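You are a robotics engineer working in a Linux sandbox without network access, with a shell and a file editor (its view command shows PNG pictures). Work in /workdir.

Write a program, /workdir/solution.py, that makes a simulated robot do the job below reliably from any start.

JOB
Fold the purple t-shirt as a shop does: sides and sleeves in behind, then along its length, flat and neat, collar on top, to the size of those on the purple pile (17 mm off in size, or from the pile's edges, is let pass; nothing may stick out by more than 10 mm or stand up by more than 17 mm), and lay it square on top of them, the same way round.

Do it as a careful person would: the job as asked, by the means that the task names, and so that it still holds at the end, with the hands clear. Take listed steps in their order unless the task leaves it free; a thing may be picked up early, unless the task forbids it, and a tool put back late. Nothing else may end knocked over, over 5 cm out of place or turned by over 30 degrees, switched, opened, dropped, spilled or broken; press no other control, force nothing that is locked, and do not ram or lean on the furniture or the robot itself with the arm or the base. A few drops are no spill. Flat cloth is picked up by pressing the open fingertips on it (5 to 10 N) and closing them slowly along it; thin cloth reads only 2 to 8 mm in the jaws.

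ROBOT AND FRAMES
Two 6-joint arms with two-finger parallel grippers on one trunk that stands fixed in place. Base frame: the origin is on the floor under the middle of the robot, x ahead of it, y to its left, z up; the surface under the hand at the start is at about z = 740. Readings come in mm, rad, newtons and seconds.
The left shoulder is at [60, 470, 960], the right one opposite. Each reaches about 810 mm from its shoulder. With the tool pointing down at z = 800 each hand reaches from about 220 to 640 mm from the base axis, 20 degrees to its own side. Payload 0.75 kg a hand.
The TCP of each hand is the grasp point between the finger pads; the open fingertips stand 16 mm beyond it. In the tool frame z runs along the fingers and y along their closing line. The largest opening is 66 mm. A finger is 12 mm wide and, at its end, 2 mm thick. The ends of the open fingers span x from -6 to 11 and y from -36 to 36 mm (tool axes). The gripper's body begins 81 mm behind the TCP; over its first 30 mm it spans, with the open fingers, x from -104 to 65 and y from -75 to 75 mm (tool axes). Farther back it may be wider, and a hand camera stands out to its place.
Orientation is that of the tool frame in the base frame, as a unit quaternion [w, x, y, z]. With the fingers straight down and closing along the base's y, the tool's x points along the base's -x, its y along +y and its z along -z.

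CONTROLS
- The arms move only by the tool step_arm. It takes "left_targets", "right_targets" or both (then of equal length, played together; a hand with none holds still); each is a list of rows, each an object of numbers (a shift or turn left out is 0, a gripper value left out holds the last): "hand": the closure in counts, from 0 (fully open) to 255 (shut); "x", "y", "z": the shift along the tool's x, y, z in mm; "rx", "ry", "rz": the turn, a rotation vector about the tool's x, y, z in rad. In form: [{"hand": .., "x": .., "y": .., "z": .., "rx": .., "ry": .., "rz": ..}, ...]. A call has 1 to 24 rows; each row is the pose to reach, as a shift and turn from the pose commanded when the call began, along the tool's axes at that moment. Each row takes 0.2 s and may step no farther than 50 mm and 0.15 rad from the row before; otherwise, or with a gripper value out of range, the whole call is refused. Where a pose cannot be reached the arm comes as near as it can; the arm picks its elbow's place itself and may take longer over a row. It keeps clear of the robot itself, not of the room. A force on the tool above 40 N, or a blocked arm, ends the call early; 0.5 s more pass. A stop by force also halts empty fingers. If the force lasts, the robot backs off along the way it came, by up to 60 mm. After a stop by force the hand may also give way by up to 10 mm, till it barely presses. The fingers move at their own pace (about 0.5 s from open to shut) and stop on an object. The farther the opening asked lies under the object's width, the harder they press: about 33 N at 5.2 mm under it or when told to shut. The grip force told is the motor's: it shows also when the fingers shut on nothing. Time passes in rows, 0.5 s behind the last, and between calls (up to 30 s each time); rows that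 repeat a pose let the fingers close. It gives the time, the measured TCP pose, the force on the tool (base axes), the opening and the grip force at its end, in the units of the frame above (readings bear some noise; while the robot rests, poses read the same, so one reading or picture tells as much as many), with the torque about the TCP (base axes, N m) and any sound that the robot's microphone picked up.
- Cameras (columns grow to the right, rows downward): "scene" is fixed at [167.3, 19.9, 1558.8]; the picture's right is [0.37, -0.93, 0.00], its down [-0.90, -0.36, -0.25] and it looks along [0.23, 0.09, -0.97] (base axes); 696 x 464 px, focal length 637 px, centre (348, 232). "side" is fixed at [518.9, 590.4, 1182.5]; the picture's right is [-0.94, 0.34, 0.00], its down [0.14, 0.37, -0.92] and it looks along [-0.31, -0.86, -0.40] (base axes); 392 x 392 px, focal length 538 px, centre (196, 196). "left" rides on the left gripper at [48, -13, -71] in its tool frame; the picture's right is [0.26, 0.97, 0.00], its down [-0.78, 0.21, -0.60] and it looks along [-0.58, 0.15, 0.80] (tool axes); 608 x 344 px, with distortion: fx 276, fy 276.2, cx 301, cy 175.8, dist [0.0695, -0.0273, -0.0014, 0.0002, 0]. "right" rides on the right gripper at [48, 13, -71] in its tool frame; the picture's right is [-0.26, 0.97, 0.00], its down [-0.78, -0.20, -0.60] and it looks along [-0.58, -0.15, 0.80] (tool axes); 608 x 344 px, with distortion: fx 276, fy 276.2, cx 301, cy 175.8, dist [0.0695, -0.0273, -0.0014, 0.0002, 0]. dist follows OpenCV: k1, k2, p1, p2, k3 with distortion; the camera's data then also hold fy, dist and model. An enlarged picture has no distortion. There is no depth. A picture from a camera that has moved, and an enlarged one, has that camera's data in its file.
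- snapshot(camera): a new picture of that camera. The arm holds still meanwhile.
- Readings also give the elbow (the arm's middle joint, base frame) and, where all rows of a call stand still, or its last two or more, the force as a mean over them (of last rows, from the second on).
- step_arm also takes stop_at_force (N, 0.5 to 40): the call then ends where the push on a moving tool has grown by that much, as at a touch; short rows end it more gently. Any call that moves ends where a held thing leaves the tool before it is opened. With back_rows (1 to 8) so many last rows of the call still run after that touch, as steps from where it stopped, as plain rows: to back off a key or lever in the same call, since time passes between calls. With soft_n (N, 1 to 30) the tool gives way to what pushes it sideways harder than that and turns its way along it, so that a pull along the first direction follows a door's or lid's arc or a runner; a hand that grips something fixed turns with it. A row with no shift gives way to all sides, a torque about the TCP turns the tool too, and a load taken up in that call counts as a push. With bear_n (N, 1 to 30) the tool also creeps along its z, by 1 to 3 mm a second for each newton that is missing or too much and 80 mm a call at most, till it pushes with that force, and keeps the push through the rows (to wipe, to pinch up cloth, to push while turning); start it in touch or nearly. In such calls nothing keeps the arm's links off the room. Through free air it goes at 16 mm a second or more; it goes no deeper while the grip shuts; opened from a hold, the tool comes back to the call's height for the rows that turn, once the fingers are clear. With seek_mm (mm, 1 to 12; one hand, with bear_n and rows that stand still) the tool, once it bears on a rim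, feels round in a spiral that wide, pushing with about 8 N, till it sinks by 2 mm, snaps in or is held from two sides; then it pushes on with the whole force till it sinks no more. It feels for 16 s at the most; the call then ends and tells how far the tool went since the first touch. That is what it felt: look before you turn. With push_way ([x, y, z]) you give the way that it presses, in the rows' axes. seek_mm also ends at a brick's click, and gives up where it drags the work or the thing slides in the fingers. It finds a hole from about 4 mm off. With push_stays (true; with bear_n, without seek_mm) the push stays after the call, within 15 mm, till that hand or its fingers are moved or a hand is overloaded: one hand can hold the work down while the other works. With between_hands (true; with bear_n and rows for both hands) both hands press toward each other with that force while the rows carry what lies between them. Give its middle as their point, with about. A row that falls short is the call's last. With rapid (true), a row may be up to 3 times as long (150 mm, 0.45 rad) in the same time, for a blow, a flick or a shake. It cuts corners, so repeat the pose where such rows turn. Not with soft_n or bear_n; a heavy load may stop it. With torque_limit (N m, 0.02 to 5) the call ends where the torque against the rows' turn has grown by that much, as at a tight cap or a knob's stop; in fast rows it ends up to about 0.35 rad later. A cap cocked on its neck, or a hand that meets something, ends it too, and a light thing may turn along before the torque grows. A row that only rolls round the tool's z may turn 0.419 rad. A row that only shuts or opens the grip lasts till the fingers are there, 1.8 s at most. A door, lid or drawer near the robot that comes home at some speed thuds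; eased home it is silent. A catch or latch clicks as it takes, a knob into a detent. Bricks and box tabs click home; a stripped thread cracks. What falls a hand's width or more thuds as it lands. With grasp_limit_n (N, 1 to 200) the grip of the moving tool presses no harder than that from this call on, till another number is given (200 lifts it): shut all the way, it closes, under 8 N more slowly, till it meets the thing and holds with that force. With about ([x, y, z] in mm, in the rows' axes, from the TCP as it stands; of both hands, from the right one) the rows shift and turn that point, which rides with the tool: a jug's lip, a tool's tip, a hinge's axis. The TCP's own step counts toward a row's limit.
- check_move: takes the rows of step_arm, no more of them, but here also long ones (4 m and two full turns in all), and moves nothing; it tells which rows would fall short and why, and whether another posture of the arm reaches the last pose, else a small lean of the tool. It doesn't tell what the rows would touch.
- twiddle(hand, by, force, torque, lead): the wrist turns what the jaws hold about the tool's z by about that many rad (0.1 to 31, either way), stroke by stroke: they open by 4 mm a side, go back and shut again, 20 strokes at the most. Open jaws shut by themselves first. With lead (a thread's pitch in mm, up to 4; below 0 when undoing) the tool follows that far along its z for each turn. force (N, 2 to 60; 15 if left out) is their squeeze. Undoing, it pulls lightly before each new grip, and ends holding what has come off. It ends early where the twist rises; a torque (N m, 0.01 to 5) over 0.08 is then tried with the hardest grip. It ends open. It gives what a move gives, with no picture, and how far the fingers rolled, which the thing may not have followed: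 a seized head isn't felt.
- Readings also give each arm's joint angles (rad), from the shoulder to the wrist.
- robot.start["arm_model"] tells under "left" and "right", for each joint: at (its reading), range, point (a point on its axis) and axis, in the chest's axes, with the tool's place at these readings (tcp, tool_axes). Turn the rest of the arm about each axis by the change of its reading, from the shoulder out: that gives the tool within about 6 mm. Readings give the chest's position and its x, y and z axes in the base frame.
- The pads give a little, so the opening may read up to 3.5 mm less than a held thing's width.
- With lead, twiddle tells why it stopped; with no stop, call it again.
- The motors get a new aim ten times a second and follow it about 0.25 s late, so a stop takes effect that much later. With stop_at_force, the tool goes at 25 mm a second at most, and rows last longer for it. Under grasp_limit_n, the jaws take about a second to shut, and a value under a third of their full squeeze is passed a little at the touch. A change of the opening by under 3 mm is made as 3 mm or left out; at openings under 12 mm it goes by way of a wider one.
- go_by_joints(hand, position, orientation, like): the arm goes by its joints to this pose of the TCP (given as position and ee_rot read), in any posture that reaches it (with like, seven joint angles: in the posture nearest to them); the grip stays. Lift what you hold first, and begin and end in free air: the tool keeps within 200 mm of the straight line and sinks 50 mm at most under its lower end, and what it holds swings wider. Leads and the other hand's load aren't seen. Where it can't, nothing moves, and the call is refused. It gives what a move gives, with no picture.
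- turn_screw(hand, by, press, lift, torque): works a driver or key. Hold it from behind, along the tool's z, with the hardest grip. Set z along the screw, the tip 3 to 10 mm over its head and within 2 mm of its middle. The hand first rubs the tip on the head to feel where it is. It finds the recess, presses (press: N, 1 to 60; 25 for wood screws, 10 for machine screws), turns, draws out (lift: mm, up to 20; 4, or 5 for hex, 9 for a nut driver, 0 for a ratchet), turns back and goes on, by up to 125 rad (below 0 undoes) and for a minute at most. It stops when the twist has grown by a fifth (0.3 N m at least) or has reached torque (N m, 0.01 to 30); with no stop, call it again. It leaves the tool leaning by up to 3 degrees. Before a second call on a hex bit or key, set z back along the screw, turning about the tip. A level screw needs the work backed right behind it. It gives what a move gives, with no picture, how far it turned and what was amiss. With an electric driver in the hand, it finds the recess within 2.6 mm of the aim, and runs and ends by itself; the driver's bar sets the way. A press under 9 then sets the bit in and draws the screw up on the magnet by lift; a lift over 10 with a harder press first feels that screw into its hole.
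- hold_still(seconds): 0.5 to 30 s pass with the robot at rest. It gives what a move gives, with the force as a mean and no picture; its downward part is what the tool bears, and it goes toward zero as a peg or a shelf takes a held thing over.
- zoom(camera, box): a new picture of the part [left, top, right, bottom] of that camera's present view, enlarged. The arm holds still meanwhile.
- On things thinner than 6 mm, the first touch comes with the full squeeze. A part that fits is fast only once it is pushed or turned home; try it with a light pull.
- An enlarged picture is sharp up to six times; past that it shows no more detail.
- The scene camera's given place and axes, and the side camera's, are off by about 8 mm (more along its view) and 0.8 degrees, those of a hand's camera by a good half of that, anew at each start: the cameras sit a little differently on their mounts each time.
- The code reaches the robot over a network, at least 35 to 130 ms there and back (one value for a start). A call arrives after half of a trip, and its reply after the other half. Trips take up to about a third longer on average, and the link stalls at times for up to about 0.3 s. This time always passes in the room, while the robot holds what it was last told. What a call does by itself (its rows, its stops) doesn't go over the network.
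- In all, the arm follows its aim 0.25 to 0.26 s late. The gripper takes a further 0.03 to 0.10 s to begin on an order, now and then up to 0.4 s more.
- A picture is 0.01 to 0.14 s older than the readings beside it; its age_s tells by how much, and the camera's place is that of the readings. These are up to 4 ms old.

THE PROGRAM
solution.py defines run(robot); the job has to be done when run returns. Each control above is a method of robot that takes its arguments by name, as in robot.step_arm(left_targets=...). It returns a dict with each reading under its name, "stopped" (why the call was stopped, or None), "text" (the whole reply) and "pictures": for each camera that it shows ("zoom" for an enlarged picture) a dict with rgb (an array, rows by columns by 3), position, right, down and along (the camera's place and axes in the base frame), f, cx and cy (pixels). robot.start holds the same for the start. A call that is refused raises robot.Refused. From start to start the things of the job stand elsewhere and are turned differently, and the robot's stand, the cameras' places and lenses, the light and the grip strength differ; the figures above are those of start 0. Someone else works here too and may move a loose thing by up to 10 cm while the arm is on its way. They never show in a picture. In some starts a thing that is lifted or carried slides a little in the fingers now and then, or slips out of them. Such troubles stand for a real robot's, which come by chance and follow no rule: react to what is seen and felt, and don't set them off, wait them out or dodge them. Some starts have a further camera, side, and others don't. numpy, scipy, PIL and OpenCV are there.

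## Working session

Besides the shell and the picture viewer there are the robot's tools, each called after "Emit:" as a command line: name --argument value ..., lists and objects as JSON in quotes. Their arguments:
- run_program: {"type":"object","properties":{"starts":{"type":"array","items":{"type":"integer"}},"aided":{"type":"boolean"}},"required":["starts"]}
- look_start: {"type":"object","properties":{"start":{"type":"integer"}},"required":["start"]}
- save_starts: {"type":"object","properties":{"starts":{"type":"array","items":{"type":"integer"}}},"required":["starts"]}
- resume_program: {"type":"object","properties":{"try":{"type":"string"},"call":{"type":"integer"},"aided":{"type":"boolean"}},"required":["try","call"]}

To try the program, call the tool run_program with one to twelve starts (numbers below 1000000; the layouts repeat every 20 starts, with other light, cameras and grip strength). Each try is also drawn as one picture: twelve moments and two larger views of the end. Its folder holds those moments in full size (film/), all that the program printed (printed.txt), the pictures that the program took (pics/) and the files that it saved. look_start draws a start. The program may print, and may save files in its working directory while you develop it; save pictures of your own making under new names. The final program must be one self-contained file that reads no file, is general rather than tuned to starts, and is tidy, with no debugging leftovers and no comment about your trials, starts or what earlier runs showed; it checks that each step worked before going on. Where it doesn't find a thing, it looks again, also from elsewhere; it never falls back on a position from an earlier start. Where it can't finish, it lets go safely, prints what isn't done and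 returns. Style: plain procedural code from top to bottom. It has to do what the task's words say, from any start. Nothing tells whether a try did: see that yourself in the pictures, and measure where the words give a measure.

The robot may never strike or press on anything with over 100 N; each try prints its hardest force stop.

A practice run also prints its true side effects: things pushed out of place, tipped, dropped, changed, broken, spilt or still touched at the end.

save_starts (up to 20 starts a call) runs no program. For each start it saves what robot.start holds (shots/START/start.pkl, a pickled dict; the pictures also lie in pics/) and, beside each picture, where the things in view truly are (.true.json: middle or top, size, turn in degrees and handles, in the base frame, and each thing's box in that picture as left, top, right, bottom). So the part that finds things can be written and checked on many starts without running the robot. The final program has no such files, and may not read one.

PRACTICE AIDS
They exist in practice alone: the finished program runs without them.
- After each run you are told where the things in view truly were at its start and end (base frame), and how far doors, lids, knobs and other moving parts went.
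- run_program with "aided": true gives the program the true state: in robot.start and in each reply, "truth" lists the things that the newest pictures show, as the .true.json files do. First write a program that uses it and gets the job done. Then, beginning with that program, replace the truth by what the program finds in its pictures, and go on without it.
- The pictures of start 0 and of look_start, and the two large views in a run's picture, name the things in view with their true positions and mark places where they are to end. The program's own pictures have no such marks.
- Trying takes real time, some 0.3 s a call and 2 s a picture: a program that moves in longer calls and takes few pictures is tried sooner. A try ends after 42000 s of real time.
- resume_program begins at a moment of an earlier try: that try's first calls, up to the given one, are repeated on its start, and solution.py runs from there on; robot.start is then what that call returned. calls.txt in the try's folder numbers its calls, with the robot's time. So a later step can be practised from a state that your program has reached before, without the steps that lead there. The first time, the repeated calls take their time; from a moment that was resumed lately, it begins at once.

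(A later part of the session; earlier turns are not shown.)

```bash
cd /workdir; ls dev; wc -l dev/p*.py
```

```text
build.sh
cal1.py
ck.py
dbg.py
dry.py
dry2.py
dry3.py
e1.py
e2.py
e3.py
e4.py
e5.py
e6.py
e7.py
e8.py
e9.py
fr.py
insp.py
keys.py
lib0.py
lib1.py
lib2.py
lib3.py
lib4.py
lib5.py
look.py
mk.sh
mkr.sh
mkx.sh
mont.py
old_p5_scoop.py
old_turn.py
out.txt
ov.py
p1_base.py
p2_vis.py
p3_move.py
p4_side.py
p5_len.py
p6_pile.py
p7_run.py
r1.py
st.py
t1.py
t2.py
t3.py
t4.py
t5.py
tc.py
tips.py
tr.py
tv.py
v.py
v2.py
v3.py
va.py
var.py
vi.py
vis0.py
vr.py
x1.py
x2.py
x3.py
   61 dev/p1_base.py
  152 dev/p2_vis.py
  294 dev/p3_move.py
  156 dev/p4_side.py
   79 dev/p5_len.py
  112 dev/p6_pile.py
   21 dev/p7_run.py
  875 total
```

```bash
cd /workdir/dev; cat p1_base.py p2*.py
```

```text
import cv2
import numpy as np
from scipy.optimize import least_squares
from scipy.spatial.transform import Rotation as Rot

HANDS = ("left", "right")
SHOULDER = {"left": np.array([60.0, 470, 960]), "right": np.array([60.0, -470, 960])}
SIGN = {"left": 1, "right": -1}
TABLE = 741.0
TIP = 16.0      # the fingertips stand this far beyond the TCP
WRIST = 216.0   # the wrist joint lies this far behind the fingertips

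# Half outline of the shirt in its own frame: x from the hem to the collar, y from its middle.
HALF_SHIRT = np.array([(0, 166.5), (264, 166.5), (249, 204.5), (338, 260.5), (346, 252), (396, 172),
                       (439, 66), (450.5, 53), (440.5, 37.5), (434, 10), (434, 0)], float)
SHIRT = np.vstack([HALF_SHIRT, (HALF_SHIRT[::-1] * [1, -1])[1:]])
HEM_CORNER, SLEEVE_CORNER, SHOULDER_X = HALF_SHIRT[0], HALF_SHIRT[3], 429.0


class Failed(Exception):
    """A step that could not be done."""


# ---------------------------------------------------------------- plane geometry

def unit(azimuth):
    return np.array([np.cos(np.radians(azimuth)), np.sin(np.radians(azimuth))])


def bearing(v):
    return np.degrees(np.arctan2(v[1], v[0]))


def to_base(frame, points):
    """Points of a plane frame (x, y, degrees) in the base frame."""
    return np.asarray(points, float) @ np.array([unit(frame[2]), unit(frame[2] + 90)]) + frame[:2]


def to_frame(frame, points):
    return (np.asarray(points, float) - frame[:2]) @ np.array([unit(frame[2]), unit(frame[2] + 90)]).T


def outline_distance(points, polygon):
    """Signed distance of each point from the nearest side of a closed polygon."""
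    sides = np.roll(polygon, -1, 0) - polygon
    rel = points[:, None] - polygon
    along = np.clip((rel * sides).sum(-1) / (sides * sides).sum(-1), 0, 1)
    rel = rel - along[..., None] * sides
    dist = np.linalg.norm(rel, axis=-1)
    i, k = np.arange(len(points)), dist.argmin(1)
    return dist[i, k] * np.sign(sides[k, 0] * rel[i, k, 1] - sides[k, 1] * rel[i, k, 0])


def fit_line(u, v, slope_weight=30.0):
    """Robust line v(u) as polynomial coefficients; a short stretch is taken as nearly level."""
    middle = np.median(u)
    keep = slice(None, None, max(1, len(u) // 80))
    fit = least_squares(lambda c: np.r_[c[0] * (u[keep] - middle) + c[1] - v[keep], slope_weight * c[0]],
                        [0, np.median(v)], loss="soft_l1", f_scale=1.5, x_scale=[0.01, 1]).x
    return np.array([fit[0], fit[1] - fit[0] * middle])


# ---------------------------------------------------------------- pictures

def lens(pic):
    matrix = np.array([[pic["f"], 0, pic["cx"]], [0, pic.get("fy", pic["f"]), pic["cy"]], [0, 0, 1.0]])
    return matrix, np.array(pic.get("dist", np.zeros(5)), float)


def project(pic, points, place, axes):
    local = (np.array(points, float).reshape(-1, 3) - place) @ axes
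    return cv2.projectPoints(local, np.zeros(3), np.zeros(3), *lens(pic))[0].reshape(-1, 2)


def on_plane(pic, pixels, z):
    """Where the pixels' rays meet the level plane at height z (x, y)."""
    if len(pixels) == 0:
        return np.zeros((0, 2))
    flat = cv2.undistortPoints(np.array(pixels, float).reshape(-1, 1, 2), *lens(pic)).reshape(-1, 2)
    rays, place = np.c_[flat, np.ones(len(flat))] @ pic["axes"].T, pic["place"]
    return place[:2] + rays[:, :2] * ((z - place[2]) / np.minimum(rays[:, 2], -1e-3))[:, None]


def colour_masks(pic):
    """Masks of the purple cloth and of the wooden top."""
    r, g, b = np.moveaxis(cv2.GaussianBlur(pic["rgb"], (0, 0), 0.8).astype(np.float32) + 4, 2, 0)
    purple = (np.log(b / g) > 0.17) & (r > g) & (b > 45)
    wood = (np.log(r / b) > np.where(r > 70, 0.15, 0.3)) & (np.log(g / b) > 0.08) & (r > 40)
    return cv2.morphologyEx(purple.astype(np.uint8), cv2.MORPH_OPEN, np.ones((3, 3))), wood.astype(np.uint8)


def edge_pixels(pic, shadow=3):
    """Pixels where cloth borders on the table, or on a shadow so many pixels wide;
    borders with the arms and the picture's rim are left out."""
    purple, wood = colour_masks(pic)
    contours = cv2.findContours(purple, cv2.RETR_EXTERNAL, cv2.CHAIN_APPROX_NONE)[0]
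    contours = [c.reshape(-1, 2) for c in contours if cv2.contourArea(c) > 150]
    if not contours:
        return np.zeros((0, 2))
    px = np.vstack(contours)
    inside = np.all((px > 2) & (px < np.array(purple.shape[::-1]) - 3), axis=1)
    return px[inside & (cv2.dilate(wood, np.ones((2 * shadow + 1,) * 2))[px[:, 1], px[:, 0]] > 0)]


def edge_points(pic, z=TABLE + 1, shadow=3):
    return on_plane(pic, edge_pixels(pic, shadow), z)


def top_map(pic, z, cell=5.0):
    """Grid over the table: +1 cloth, -1 wood, 0 unseen. Index (i, j) lies at origin + cell * (i, j)."""
    origin = np.array([-100.0, -600.0])
    grid = origin + cell * np.moveaxis(np.indices((int(1100 / cell), int(1500 / cell))), 0, 2)
    purple, wood = colour_masks(pic)
    pixels = np.argwhere(np.ones_like(purple))[:, ::-1]
    index = np.round((on_plane(pic, pixels, z) - origin) / cell).astype(int)
    ok = np.all((index >= 0) & (index < grid.shape[:2]), axis=1)
    total = np.zeros(grid.shape[:2], np.float32)
    np.add.at(total, tuple(index[ok].T), (purple.astype(np.float32) - wood).ravel()[ok])
    return np.sign(total), origin, cell


def search_shape(pic, polygon, z, turns):
    """Coarse frame (x, y, degrees) in which the polygon covers most cloth and least wood."""
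    grid, origin, cell = top_map(pic, z)
    grid[grid < 0] = -2
    best = (-np.inf, None)
    for turn in turns:
        corners = to_base([0, 0, turn], polygon) / cell
        low = np.floor(corners.min(0))
        stamp = np.zeros(np.ceil(corners.max(0) - low).astype(int) + 1, np.float32)
        cv2.fillPoly(stamp, [np.round(corners - low).astype(np.int32)[:, ::-1]], 1.0)
        score = cv2.matchTemplate(grid, stamp, cv2.TM_CCORR) / stamp.sum()
        at = np.unravel_index(score.argmax(), score.shape)
        if score[at] > best[0]:
            best = (score[at], np.r_[origin + cell * (at - low), turn])
    return best[1]


def fit_shape(points, polygon, frame, part=None, gates=(40, 18, 8)):
    """Refines the frame so that the polygon lies on the edge points (those in the given part of it).
    Returns the frame, or None where too little of the outline is seen."""
    guess = frame = np.array(frame, float)
    for gate in gates:
        local = to_frame(frame, points)
        near = np.abs(outline_distance(local, polygon)) < gate if len(points) else np.zeros(0, bool)
        if part is not None:
            near &= part(local)
        if near.sum() < 60:
            return None
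        used = points[near][::max(1, near.sum() // 200)]
        frame = frame + least_squares(
            lambda step: np.r_[outline_distance(to_frame(frame + step, used), polygon), 0.05 * (frame + step - guess)],
            np.zeros(3), loss="soft_l1", f_scale=2.0).x
    return frame


def corner_near(points, expected, direction, radius=45):
    """The edge point farthest along the azimuth near the expected corner; None if there is no edge."""
    points = points[np.linalg.norm(points - expected, axis=1) < radius]
    if len(points) < 10:
        return None
    reach = points @ unit(direction)
    log("corner", points[reach > reach.max() - 2].mean(0) - expected)  #D
    return points[reach > reach.max() - 2].mean(0)


def side_line(points, frame, side, span, band=(55, 135)):
    """Line |y|(x), in the frame, of the edge on that side (+1 left, -1 right) within span; None if unseen."""
    x, y = (to_frame(frame, points) * [1, side]).T
    near = (x > span[0]) & (x < span[1]) & (y > band[0]) & (y < band[1])
    return fit_line(x[near], y[near]) if near.sum() >= 25 else None


def middle_line(points, frame, span):
    """The frame moved onto the middle between the two side edges, and the half width as a line; None if unseen."""
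    for band in ((55, 135), (70, 118)):
        left, right = (side_line(points, frame, side, span, band) for side in (1, -1))
        if left is None or right is None:
            return None
        slope, offset = (left - right) / 2
        frame = np.r_[to_base(frame, [0, offset]), frame[2] + np.degrees(slope)]
    return frame, (left + right) / 2


def end_of(points, frame, span, across, percentile=50):
    """Place along the frame's x of the edge within span, judged where |y| is within across; None if unseen."""
    x, y = to_frame(frame, points).T
    near = (x > span[0]) & (x < span[1]) & (np.abs(y) >= across[0]) & (np.abs(y) < across[1])
    return np.percentile(x[near], percentile) if near.sum() >= 12 else None



def shade_of(pic):
    """A measure that is low on the grippers, which are darker and greyer than the cloth and the wood."""
    rgb = cv2.GaussianBlur(pic["rgb"], (0, 0), 0.8).astype(np.float32)
    return 2 * np.ptp(rgb, axis=2) + rgb.max(2)


def fingertip_in(pic, expected, pointing, radius=48):
    """Where the picture shows the tip of a finger that points along the azimuth; None if there is none.
    It is looked for around the expected point, at that height."""
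    frame = np.r_[expected[:2], pointing]
    local = np.moveaxis(np.indices((2 * radius, 2 * radius)), 0, 2).reshape(-1, 2) - radius
    pixels = project(pic, np.c_[to_base(frame, local), np.full(len(local), expected[2])], pic["place"], pic["axes"])
    window = cv2.remap(shade_of(pic), pixels.reshape(2 * radius, 2 * radius, 2).astype(np.float32), None, cv2.INTER_LINEAR)
    finger, ground = np.percentile(window[:radius // 2], 12), np.percentile(window[-radius // 2:], 30)
    dark = cv2.morphologyEx((window < 0.55 * finger + 0.45 * ground).astype(np.uint8), cv2.MORPH_OPEN, np.ones((4, 4)))
    count, labels, stats, _ = cv2.connectedComponentsWithStats(dark)
    if count < 2 or finger > 0.75 * ground:
        return None
    points = np.argwhere(labels == 1 + stats[1:, 4].argmax()) - radius
    end = points[:, 0].max()
    return to_base(frame, [end, points[points[:, 0] > end - 12, 1].mean()]) if end < radius - 3 else None
```

```bash
cd /workdir/dev; cat p3_move.py p4_side.py
```

```text
# ---------------------------------------------------------------- moving the arms

AIM = {}     # per hand: the commanded fingertip point, tool rotation and opening
NOW = {}     # the latest readings
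MOUNT = {}   # per hand: its camera's place in the tool frame
SCENE = {}   # the scene camera's calibrated place and axes


class Slipped(Failed):
    """The cloth left the jaws."""


def tool_pose(hand):
    """Measured fingertip point and tool rotation."""
    axes = Rot.from_quat(np.roll(NOW[hand + "_ee_rot"], -1)).as_matrix()
    return np.array(NOW[hand + "_position"], float) + TIP * axes[:, 2], axes


def tip_of(hand):
    return tool_pose(hand)[0]


def facing(closing=90.0, tilt=0.0, toward=0.0, roll=0.0, side=1):
    """Tool rotation: jaws closing along an azimuth, fingers leaning by tilt toward an azimuth, then
    rolled about their own axis (degrees). With side -1 it is the mirror image in the base's x-z plane."""
    upright = Rot.from_euler("z", closing - 90, degrees=True).as_matrix() @ np.diag([-1.0, 1, -1])
    lean = Rot.from_rotvec(np.r_[unit(toward - 90), 0] * np.radians(tilt)).as_matrix()
    mirror = np.diag([1.0, side, 1])
    return mirror @ lean @ upright @ Rot.from_euler("z", roll, degrees=True).as_matrix() @ mirror


def blend(a, b, share):
    return a @ Rot.from_rotvec(Rot.from_matrix(a.T @ b).as_rotvec() * share).as_matrix()


def stretch(hand, tip, axes):
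    """Distance of the wrist from the shoulder."""
    return np.linalg.norm(np.array(tip, float) - WRIST * axes[:, 2] - SHOULDER[hand])


def leaning(hand, tip, closing, toward, least=0, side=1, limit=571):
    """The rotation with the least tilt toward the azimuth that reaches the point in comfort."""
    for tilt in range(least, 50):
        axes = facing(closing, tilt, toward, side=side)
        if stretch(hand, tip, axes) < limit:
            break
    return axes


def give(hand, point):
    """Millimetres by which the soft arm yields to one newton there."""
    return (np.linalg.norm(np.array(point[:2]) - SHOULDER[hand][:2]) / 560) ** 2 / 0.9


def plan_rows(ways, step, turn_step):
    """Rows of poses from the commanded ones through the ways, for the hands named in them."""
    last = {hand: AIM[hand] for hand in HANDS if any(hand in way for way in ways)}
    rows = []
    for way in ways:
        goal, count = {}, way.get("rows", 1)
        for hand, pose in last.items():
            asked = list(way.get(hand, ())) + [None] * 3
            goal[hand] = [old if new is None else new for old, new in zip(pose, asked)]
            goal[hand][0] = np.array(goal[hand][0], float)
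            turn = Rot.from_matrix(pose[1].T @ goal[hand][1]).magnitude()
            count = max(count, np.linalg.norm(goal[hand][0] - pose[0]) / step, turn / turn_step)
        count = int(np.ceil(count))
        for share in np.arange(1, count + 1) / count:
            rows.append({hand: [pose[0] + share * (goal[hand][0] - pose[0]),
                                blend(pose[1], goal[hand][1], share), goal[hand][2]] for hand, pose in last.items()})
        last = goal
    return rows


def as_target(hand, pose):
    tip, axes, _ = AIM[hand]
    shift = axes.T @ ((pose[0] - TIP * pose[1][:, 2]) - (tip - TIP * axes[:, 2]))
    turn = Rot.from_matrix(axes.T @ pose[1]).as_rotvec()
    return dict(zip(("x", "y", "z", "rx", "ry", "rz"), map(float, np.r_[shift, turn])),
                hand=int(round(255 * (1 - pose[2] / 66))))


def nearest_row(rows):
    def distance(row):
        return sum(np.linalg.norm(pose[0] - tip_of(hand))
                   + 100 * Rot.from_matrix(pose[1].T @ tool_pose(hand)[1]).magnitude() for hand, pose in row.items())
    return int(np.argmin([distance(row) for row in rows]))


def move(robot, *ways, step=40.0, retries=2, **options):
    """Plays ways of the form {hand: (fingertip point, rotation, opening), "rows": least number of rows};
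    what is left out or None stays as it is. Returns whether a touch ended it, where one was asked for."""
    turn_step = 0.42 if options.get("rapid") else 0.13
    rows = plan_rows(ways, step, turn_step)
    while rows:
        part, rows = rows[:24], rows[24:]
        reply = robot.step_arm(**{hand + "_targets": [as_target(hand, row[hand]) for row in part]
                                  for hand in part[0]}, **options)
        NOW.update(reply)
        if not reply["stopped"]:
            short = "out of reach" in reply["text"]
            AIM.update(part[nearest_row(part)] if short else part[-1])
            trace(part)  #D
            if short and max(np.linalg.norm(pose[0] - AIM[hand][0]) for hand, pose in part[-1].items()) > 25:
                raise Failed("a pose was out of reach")
            continue
        reached = nearest_row(part)
        if "as was asked" in reply["stopped"]:
            for hand, pose in part[reached].items():
                line = part[-1][hand][0] - AIM[hand][0]
                AIM[hand] = [pose[0] + line * (line @ (tip_of(hand) - pose[0])) / max(line @ line, 1), *pose[1:]]
            trace(part)  #D
            return True
        for hand, pose in part[reached].items():
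            AIM[hand] = [*tool_pose(hand), pose[2]]
        trace(part)  #D
        if "left the tool" in reply["stopped"]:
            raise Slipped("the cloth slipped out of the fingers")
        if retries == 0:
            raise Failed("an arm was stopped: " + reply["stopped"])
        retries -= 1
        rows = plan_rows(part[min(reached + 1, len(part) - 1):] + rows, step, turn_step)
    return False


def shifted(hands, shift):
    return {hand: (AIM[hand][0] + shift,) for hand in hands}


def make_up(robot, goals, weights=(1, 1, 0), tolerance=2.5):
    """Makes up for what the soft arms lack to the fingertip points."""
    lack = {hand: np.clip((goal - tip_of(hand)) * weights, -18, 18) for hand, goal in goals.items()}
    if max(np.linalg.norm(v) for v in lack.values()) > tolerance:
        move(robot, {hand: (AIM[hand][0] + v,) for hand, v in lack.items()}, step=15)


def withdraw(robot, hands=HANDS):
    """Takes the hands up and aside, out of the scene camera's view of the shirt."""
    ways = [{}, {}]
    for hand in hands:
        rest = np.array([280, 310 * SIGN[hand], 950.0])
        tip = AIM[hand][0]
        ways[0][hand] = (np.r_[tip[:2] + 0.2 * (rest - tip)[:2], max(tip[2], 840)],)
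        ways[1][hand] = (rest, facing(), 66)
    move(robot, *ways)


def holds(hand):
    return NOW[hand + "_finger_gap"] > 0.7


# ---------------------------------------------------------------- looking

def picture(robot, camera):
    """A new picture, with the camera's place and axes as far as they are calibrated."""
    pic = dict(robot.snapshot(camera=camera)["pictures"][camera])
    u, _, v = np.linalg.svd(np.array([pic["right"], pic["down"], pic["along"]], float).T)
    pic.update(place=np.array(pic["position"], float), axes=u @ v)
    if camera == "scene":
        pic.update(SCENE)
    elif camera in MOUNT:
        tip, axes = tool_pose(camera)
        pic["place"] = tip + axes @ (MOUNT[camera] - [0, 0, TIP])
    return pic


def scene_edges(robot, z):
    return edge_points(picture(robot, "scene"), z)


def calibrate_scene(pic, frame):
    """Finds the scene camera's height and lean from the outline of the flat shirt. Returns the shirt's frame."""
    def camera(step):
        return dict(place=pic["place"] + [0, 0, step[0]],
                    axes=Rot.from_rotvec([*step[1:3], 0], degrees=True).as_matrix() @ pic["axes"])

    def misfit(step):
        points = to_frame(frame + step[3:], on_plane({**pic, **camera(step)}, pixels, TABLE + 1))
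        return np.r_[outline_distance(points, SHIRT) + 0.8, step[:3] * [0.15, 2, 2]]

    pixels = edge_pixels(pic)
    pixels = pixels[np.abs(outline_distance(to_frame(frame, on_plane(pic, pixels, TABLE + 1)), SHIRT)) < 10]
    pixels = pixels[::max(1, len(pixels) // 300)]
    step = least_squares(misfit, np.zeros(6), loss="soft_l1").x
    SCENE.update(camera(step))
    log("scene", step)  #D
    return frame + step[3:]


def fingertip_corners(shade, hand):
    """Pixels of the four inner corners of the open fingertips, which are darker and greyer than all behind them."""
    shade = shade[:, ::SIGN[hand]]
    corners = []
    for (x0, x1, y0, y1), directions in (((130, 260, 50, 170), ((1, -1), (1, 0.27))),
                                         ((340, 470, 100, 230), ((-0.15, -1), (-1, -0.17)))):
        window = cv2.resize(np.ascontiguousarray(shade[y0:y1, x0:x1]), None, fx=4, fy=4, interpolation=cv2.INTER_CUBIC)
        dark = (window <= np.mean(np.percentile(window, [8, 75]))).astype(np.uint8)
        _, labels, stats, _ = cv2.connectedComponentsWithStats(cv2.morphologyEx(dark, cv2.MORPH_OPEN, np.ones((5, 5))))
        finger = np.argwhere(labels == (1 + stats[1:, 4].argmax() if len(stats) > 1 else 0))[:, ::-1]
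        for direction in directions:
            reach = finger @ direction / np.hypot(*direction)
            corners.append([x0, y0] + (finger[reach > reach.max() - 1.5].mean(0) - 1.5) / 4)
    corners = np.array(corners)
    if hand == "right":
        corners[:, 0] = shade.shape[1] - 1 - corners[:, 0]
    return corners


def calibrate_mount(hand, pics):
    """Finds the hand camera's place on its gripper from where it sees the open fingertips (last picture: now)."""
    axes = tool_pose(hand)[1].T @ pics[-1]["axes"]
    tips = np.array([[5.8, -33.1, TIP], [-3.8, -32.9, TIP], [5.8, 33.1, TIP], [-3.8, 32.9, TIP]]) * [1, SIGN[hand], 1]
    nominal = np.array([48, -13 * SIGN[hand], -71.0])
    shades = [shade_of(pic) for pic in pics]
    best, MOUNT[hand] = 4.0, nominal
    for shade in shades + [np.max(shades, 0), np.median(shades, 0)]:
        seen = fingertip_corners(shade, hand)
        fit = least_squares(lambda place: (project(pics[-1], tips, place, axes) - seen).ravel(), nominal)
        if np.abs(fit.fun).max() < best and np.linalg.norm(fit.x - nominal) < 20:
            best, MOUNT[hand] = np.abs(fit.fun).max(), fit.x
    log("mount", hand, MOUNT[hand], best)  #D


def shirt_outline(creases):
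    """Outline of the shirt with the sides folded at the creases {side: line |y|(x)}."""
    halves = []
    for side in (1, -1):
        half = HALF_SHIRT
        if side in creases:
            hem, shoulder = np.polyval(creases[side], [0, SHOULDER_X])
            shoulder_x = np.interp(shoulder, HALF_SHIRT[7:2:-1, 1], HALF_SHIRT[7:2:-1, 0])
            half = np.vstack([(0, hem), (shoulder_x, shoulder), HALF_SHIRT[7:]])
        halves.append(half * [1, side])
    return np.vstack([halves[0], halves[1][-2::-1]])


def locate_shirt(robot, creases, guess=None, part=None):
    """Frame of the shirt (the middle of its hem and the direction of its collar) and the edge points seen."""
    outline = shirt_outline(creases)
    for attempt in range(3):
        pic = picture(robot, "scene")
        if guess is None or attempt:
            guess = search_shape(pic, outline, TABLE + 2, range(-40, 41, 4))
        points = edge_points(pic, TABLE + 2)
        frame = fit_shape(points, outline, guess, part)
        if frame is not None:
            log("shirt", frame)  #D
            return frame, points
        if all(AIM[hand][2] > 0 for hand in HANDS):
            move(robot, {hand: ([250, (340 + 40 * attempt) * SIGN[hand], 1000], facing()) for hand in HANDS})
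    raise Failed("the shirt was not found")


def shirt_corners(points, frame, side):
    """Corner of the hem and of the sleeve on that side: as seen, or else where the frame puts them."""
    corners = []
    for corner, direction in ((HEM_CORNER, 135), (SLEEVE_CORNER, 75)):
        expected = to_base(frame, corner * [1, side])
        seen = corner_near(points, expected, frame[2] + side * direction, 40)
        corners.append(expected if seen is None else seen)
    return corners


def survey(robot):
    """Finds the shirt and ties the scene camera to the hands, which look at the sleeves from close by."""
    pics = {hand: [robot.start["pictures"][hand]] for hand in HANDS if hand in robot.start["pictures"]}
    withdraw(robot)
    for hand in HANDS:
        pics.setdefault(hand, []).append(picture(robot, hand))
    frame, _ = locate_shirt(robot, {})
    frame = calibrate_scene(picture(robot, "scene"), frame)
    expected = {hand: to_base(frame, SLEEVE_CORNER * [1, side]) for hand, side in SIGN.items()}
    for height in (850, 785):
        way = {}
        for hand, corner in expected.items():
            tip = np.r_[corner - [12, 8 * SIGN[hand]], height]
            way[hand] = (tip, leaning(hand, tip, 90, -20, side=SIGN[hand]))
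        move(robot, way)
        for hand in HANDS:
            pics[hand].append(picture(robot, hand))
    found = {}
    for hand in HANDS:
        calibrate_mount(hand, pics[hand])
        corner = corner_near(edge_points(picture(robot, hand)), expected[hand], frame[2] + 75 * SIGN[hand], 55)
        found[hand] = expected[hand] if corner is None else corner
    turn = np.clip(bearing(found["left"] - found["right"]) - bearing(expected["left"] - expected["right"]), -3, 3)
    shift = sum(found.values()) / 2 - to_base([0, 0, turn], sum(expected.values()) / 2)
    tie = np.r_[shift, turn]
    SCENE.update(place=np.r_[to_base(tie, SCENE["place"][:2]), SCENE["place"][2]],
                 axes=Rot.from_euler("z", turn, degrees=True).as_matrix() @ SCENE["axes"])
    log("survey", *found.values(), to_base(tie, frame[:2]), frame[2] + turn)  #D
    withdraw(robot)
    return np.r_[to_base(tie, frame[:2]), frame[2] + turn]

# ---------------------------------------------------------------- folding the sides in

HEM_X = 244.0        # nearest that an upright hand may come to the robot's trunk
PINCH_Y = 74.0       # a hem corner this far across is in reach of the other side's upright hand
FOLD_AT = {-1: (244.0, -33.0), 1: (250.0, 17.0)}   # where the middle of the hem lies while that side is folded


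def slide(robot, hand, point, shift, closing):
    """Presses the open fingertips on the shirt and slides it over the table."""
    way = shift / np.linalg.norm(shift)
    far = max((point, point + shift), key=lambda p: np.linalg.norm(p - SHOULDER[hand][:2]))
    outward = bearing(far - SHOULDER[hand][:2])
    if np.linalg.norm(far - SHOULDER[hand][:2]) > 565:
        closing = outward + 90
    axes = leaning(hand, [*far, TABLE - 6], closing % 180, outward)
    move(robot, {hand: ([*point, 800], axes, 66)}, {hand: ([*point, 762],)},
         {hand: ([*point, TABLE + 3 - 8 * give(hand, point)],), "rows": 3})
    start = tip_of(hand)
    move(robot, shifted([hand], np.r_[shift + 18 * way, 0]), step=22)
    make_up(robot, {hand: start + np.r_[shift + 3 * way, 0]}, tolerance=7)
    move(robot, shifted([hand], np.r_[-12 * way, 30]), shifted([hand], np.r_[-20 * way, 90]))
    withdraw(robot, [hand])


def pinch(robot, grips, least_gap=0.7):
    """Pinches up the cloth at its edge: one fingertip on the cloth, the other on the table beside it.
    A grip has the place on the edge, a function that finds it among edge points, the closing azimuth (outward),
    depth and axes. Returns how far from where it was expected each hand found its place."""
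    def middle(grip, place):
        return place + unit(grip["outward"]) * (5 - grip["depth"] / 2)

    offsets = {}
    move(robot, *[{hand: ([*middle(g, g["place"]), z], g["axes"], 66) for hand, g in grips.items()} for z in (815, 768)])
    for attempt in range(3):
        found = {hand: g["find"](edge_points(picture(robot, hand))) for hand, g in grips.items()}
        if any(place is None for place in found.values()):
            raise Slipped("the shirt's edge was not where it seemed to be")
        offsets = {**{hand: found[hand] - g["place"] for hand, g in grips.items()}, **offsets}
        spots = {hand: middle(g, found[hand]) for hand, g in grips.items()}
        move(robot, {**{hand: ([*spots[hand], 756], None, g["depth"] + 10) for hand, g in grips.items()}, "rows": 3})
        move(robot, {**{hand: ([*(AIM[hand][0][:2] + spot - tip_of(hand)[:2]), TABLE - 11 * give(hand, spot)],)
                        for hand, spot in spots.items()}, "rows": 3})
        lack = {hand: 4 + (8 + 2 * attempt) * give(hand, spot) - (tip_of(hand) - AIM[hand][0])[2] for hand, spot in spots.items()}
        if max(lack.values()) > 1.5:
            move(robot, {hand: (AIM[hand][0] - [0, 0, np.clip(mm, 0, 10)],) for hand, mm in lack.items()})
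        move(robot, {**{hand: (AIM[hand][0] - np.r_[unit(g["outward"]) * (g["depth"] / 4 + 1.5), 0], None, 0)
                        for hand, g in grips.items()}, "rows": 4}, {"rows": 2}, grasp_limit_n=30)
        grips = {hand: {**g, "depth": g["depth"] + 3} for hand, g in grips.items()
                 if NOW[hand + "_finger_gap"] < (0.7 if attempt else least_gap)}
        if not grips:
            return offsets
        log("again", *grips)  #D
        move(robot, {**{hand: (AIM[hand][0] + [0, 0, 10], None, g["depth"] + 10) for hand, g in grips.items()}, "rows": 3},
             {hand: ([*middle(g, found[hand]), 790], None, 66) for hand, g in grips.items()},
             {hand: ([*middle(g, found[hand]), 768],) for hand, g in grips.items()})
    raise Slipped("a pinch came up empty")


def let_go(robot, hands, way):
    """Opens the jaws a little and takes them off the cloth, along the way and up."""
    near, far = {}, {}
    for hand in hands:
        tip, axes, _ = AIM[hand]
        near[hand] = (tip + np.r_[3 * way, 12], None, 24)
        clear = tip + np.r_[12 * way, 80]
        inward = (SHOULDER[hand] - clear) * [1, 1, 0]
        far[hand] = (clear + inward / np.linalg.norm(inward) * np.clip(stretch(hand, clear, axes) - 574, 0, 30),)
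    move(robot, {**near, "rows": 2}, {**far, "rows": 3})


def bring_in_reach(robot, frame, creases, side):
    """Slides the shirt until the hand from the other side can pinch this side's hem corner.
    Returns the shirt's frame and the corners of its hem and sleeve on this side."""
    for slides in range(4):
        frame, points = locate_shirt(robot, creases, frame)
        corners = shirt_corners(points, frame, side)
        shift = np.array([HEM_X, side * PINCH_Y]) - corners[0]
        if (-24 < shift[0] < 12 and -10 < side * shift[1] < 40) or slides == 3:
            return frame, corners
        shift = [max(shift[0], min(shift[0] + 15, 0)), shift[1] - 5 * side * bool(creases)] * np.ones(2)
        if creases:
            flap = to_base(frame, [225, side * (50 - np.polyval(creases[-side], 225))])
            slide(robot, HANDS[side > 0], flap, shift, 90 + frame[2])
        else:
            slide(robot, HANDS[side > 0], to_base(frame, [235, 0]) + 135 * shift / np.linalg.norm(shift), shift, bearing(shift))
        frame = frame + [*shift, 0]
        mark(robot, "slid")  #D


def flap_ways(lifts, shares):
    """Ways along arches; each lift has its two ends (fingertip points), the rotations there and a relative height."""
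    ways = []
    for share in shares:
        done, way = (1 - np.cos(np.pi * share)) / 2, {}
        for hand, (start, end, first, last, height) in lifts.items():
            span = np.linalg.norm((end - start)[:2])
            rise = min(height * span / 2 * np.sin(np.pi * share), 8 + 1.3 * span * done)
            way[hand] = (start + done * (end - start) + [0, 0, rise], blend(first, last, done))
        ways.append(way)
    return ways


def fold_side(robot, frame, creases, side, wanted):
    """Folds one side with its sleeve onto the back, along the wanted line |y|(x). The hand of that side
    takes the sleeve, the other one the hem. Returns the shirt's frame and the crease as they came out."""
    sleeve, hem = HANDS[::side]
    mirror = np.array([1, side])
    frame, corners = bring_in_reach(robot, frame, creases, side)
    turn = side * frame[2]
    grips = {hem: dict(place=corners[0], find=lambda points: corner_near(points, corners[0], side * (135 + turn)),
                       outward=side * (120 + turn), depth=25, axes=facing(120 + turn, side=side)),
             sleeve: dict(place=corners[1], find=lambda points: corner_near(points, corners[1], side * (75 + turn)),
                          outward=side * (75 + turn), depth=16,
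                          axes=leaning(sleeve, [*corners[1], 730], 75 + turn, turn - 15, side=side))}
    offsets = pinch(robot, grips)
    held = {hem: HEM_CORNER - 23 * unit(120), sleeve: SLEEVE_CORNER - 14 * unit(75)}

    # Draw the shirt toward this side, from where both hands reach the whole way over.
    frame = np.array([FOLD_AT[side][0], FOLD_AT[side][1] - 7 * side, 1.1 * side])
    starts = {hand: np.r_[to_base(frame, held[hand] * mirror) + 0.7 * offsets[hand], 750] for hand in grips}
    starts[sleeve][0] += 6
    starts[hem][0] = max(starts[hem][0], FOLD_AT[side][0] + 7)
    log('starts', *starts.values())  #D
    first = {hem: leaning(hem, starts[hem], 95, 95, side=side), sleeve: facing(75, 22, 72, side=side)}
    move(robot, {hand: ([*tip_of(hand)[:2], 750],) for hand in grips},
         {hand: (starts[hand], first[hand]) for hand in grips}, step=28)
    make_up(robot, starts)
    if not all(holds(hand) for hand in grips):
        raise Slipped("the cloth slipped out of the fingers")
    beside_flap = lambda points: side * points[:, 1] < 55
    frame, _ = locate_shirt(robot, creases, frame, beside_flap)
    mark(robot, "dragged")  #D

    ends = {}
    for hand, spare, z in ((hem, 0, 759), (sleeve, 12.5, 764 if creases else 760)):
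        x, y = held[hand]
        now = tip_of(hand)[:2]
        across = side * (2 * (np.polyval(wanted, x) + spare) - y) - to_frame(frame, now - 0.5 * offsets[hand])[1]
        ends[hand] = np.r_[now + across * unit(frame[2] + 90), z]
    last = {hem: leaning(hem, ends[hem], 85, 93, least=25, side=side),
            sleeve: leaning(sleeve, ends[sleeve], 85, -32, least=15, side=side)}
    lifts = {hand: (starts[hand] - [0, 0, 4], ends[hand], first[hand], last[hand], height)
             for hand, height in ((hem, 0.85), (sleeve, 0.75))}
    move(robot, *flap_ways(lifts, np.arange(1, 13) / 12), step=30)
    mark(robot, "fixed")  #D
    let_go(robot, grips, np.array([0, -side]))
    withdraw(robot)
    frame, points = locate_shirt(robot, creases, frame, beside_flap)
    crease = side_line(points, frame, side, (10, 420))
    mark(robot, "side")  #D
    if crease is None:
        raise Failed("a side did not stay folded")
    log("folded", np.polyval(crease, [0, 215, 430]), np.polyval(wanted, [0, 215, 430]))  #D
    return frame, crease
```

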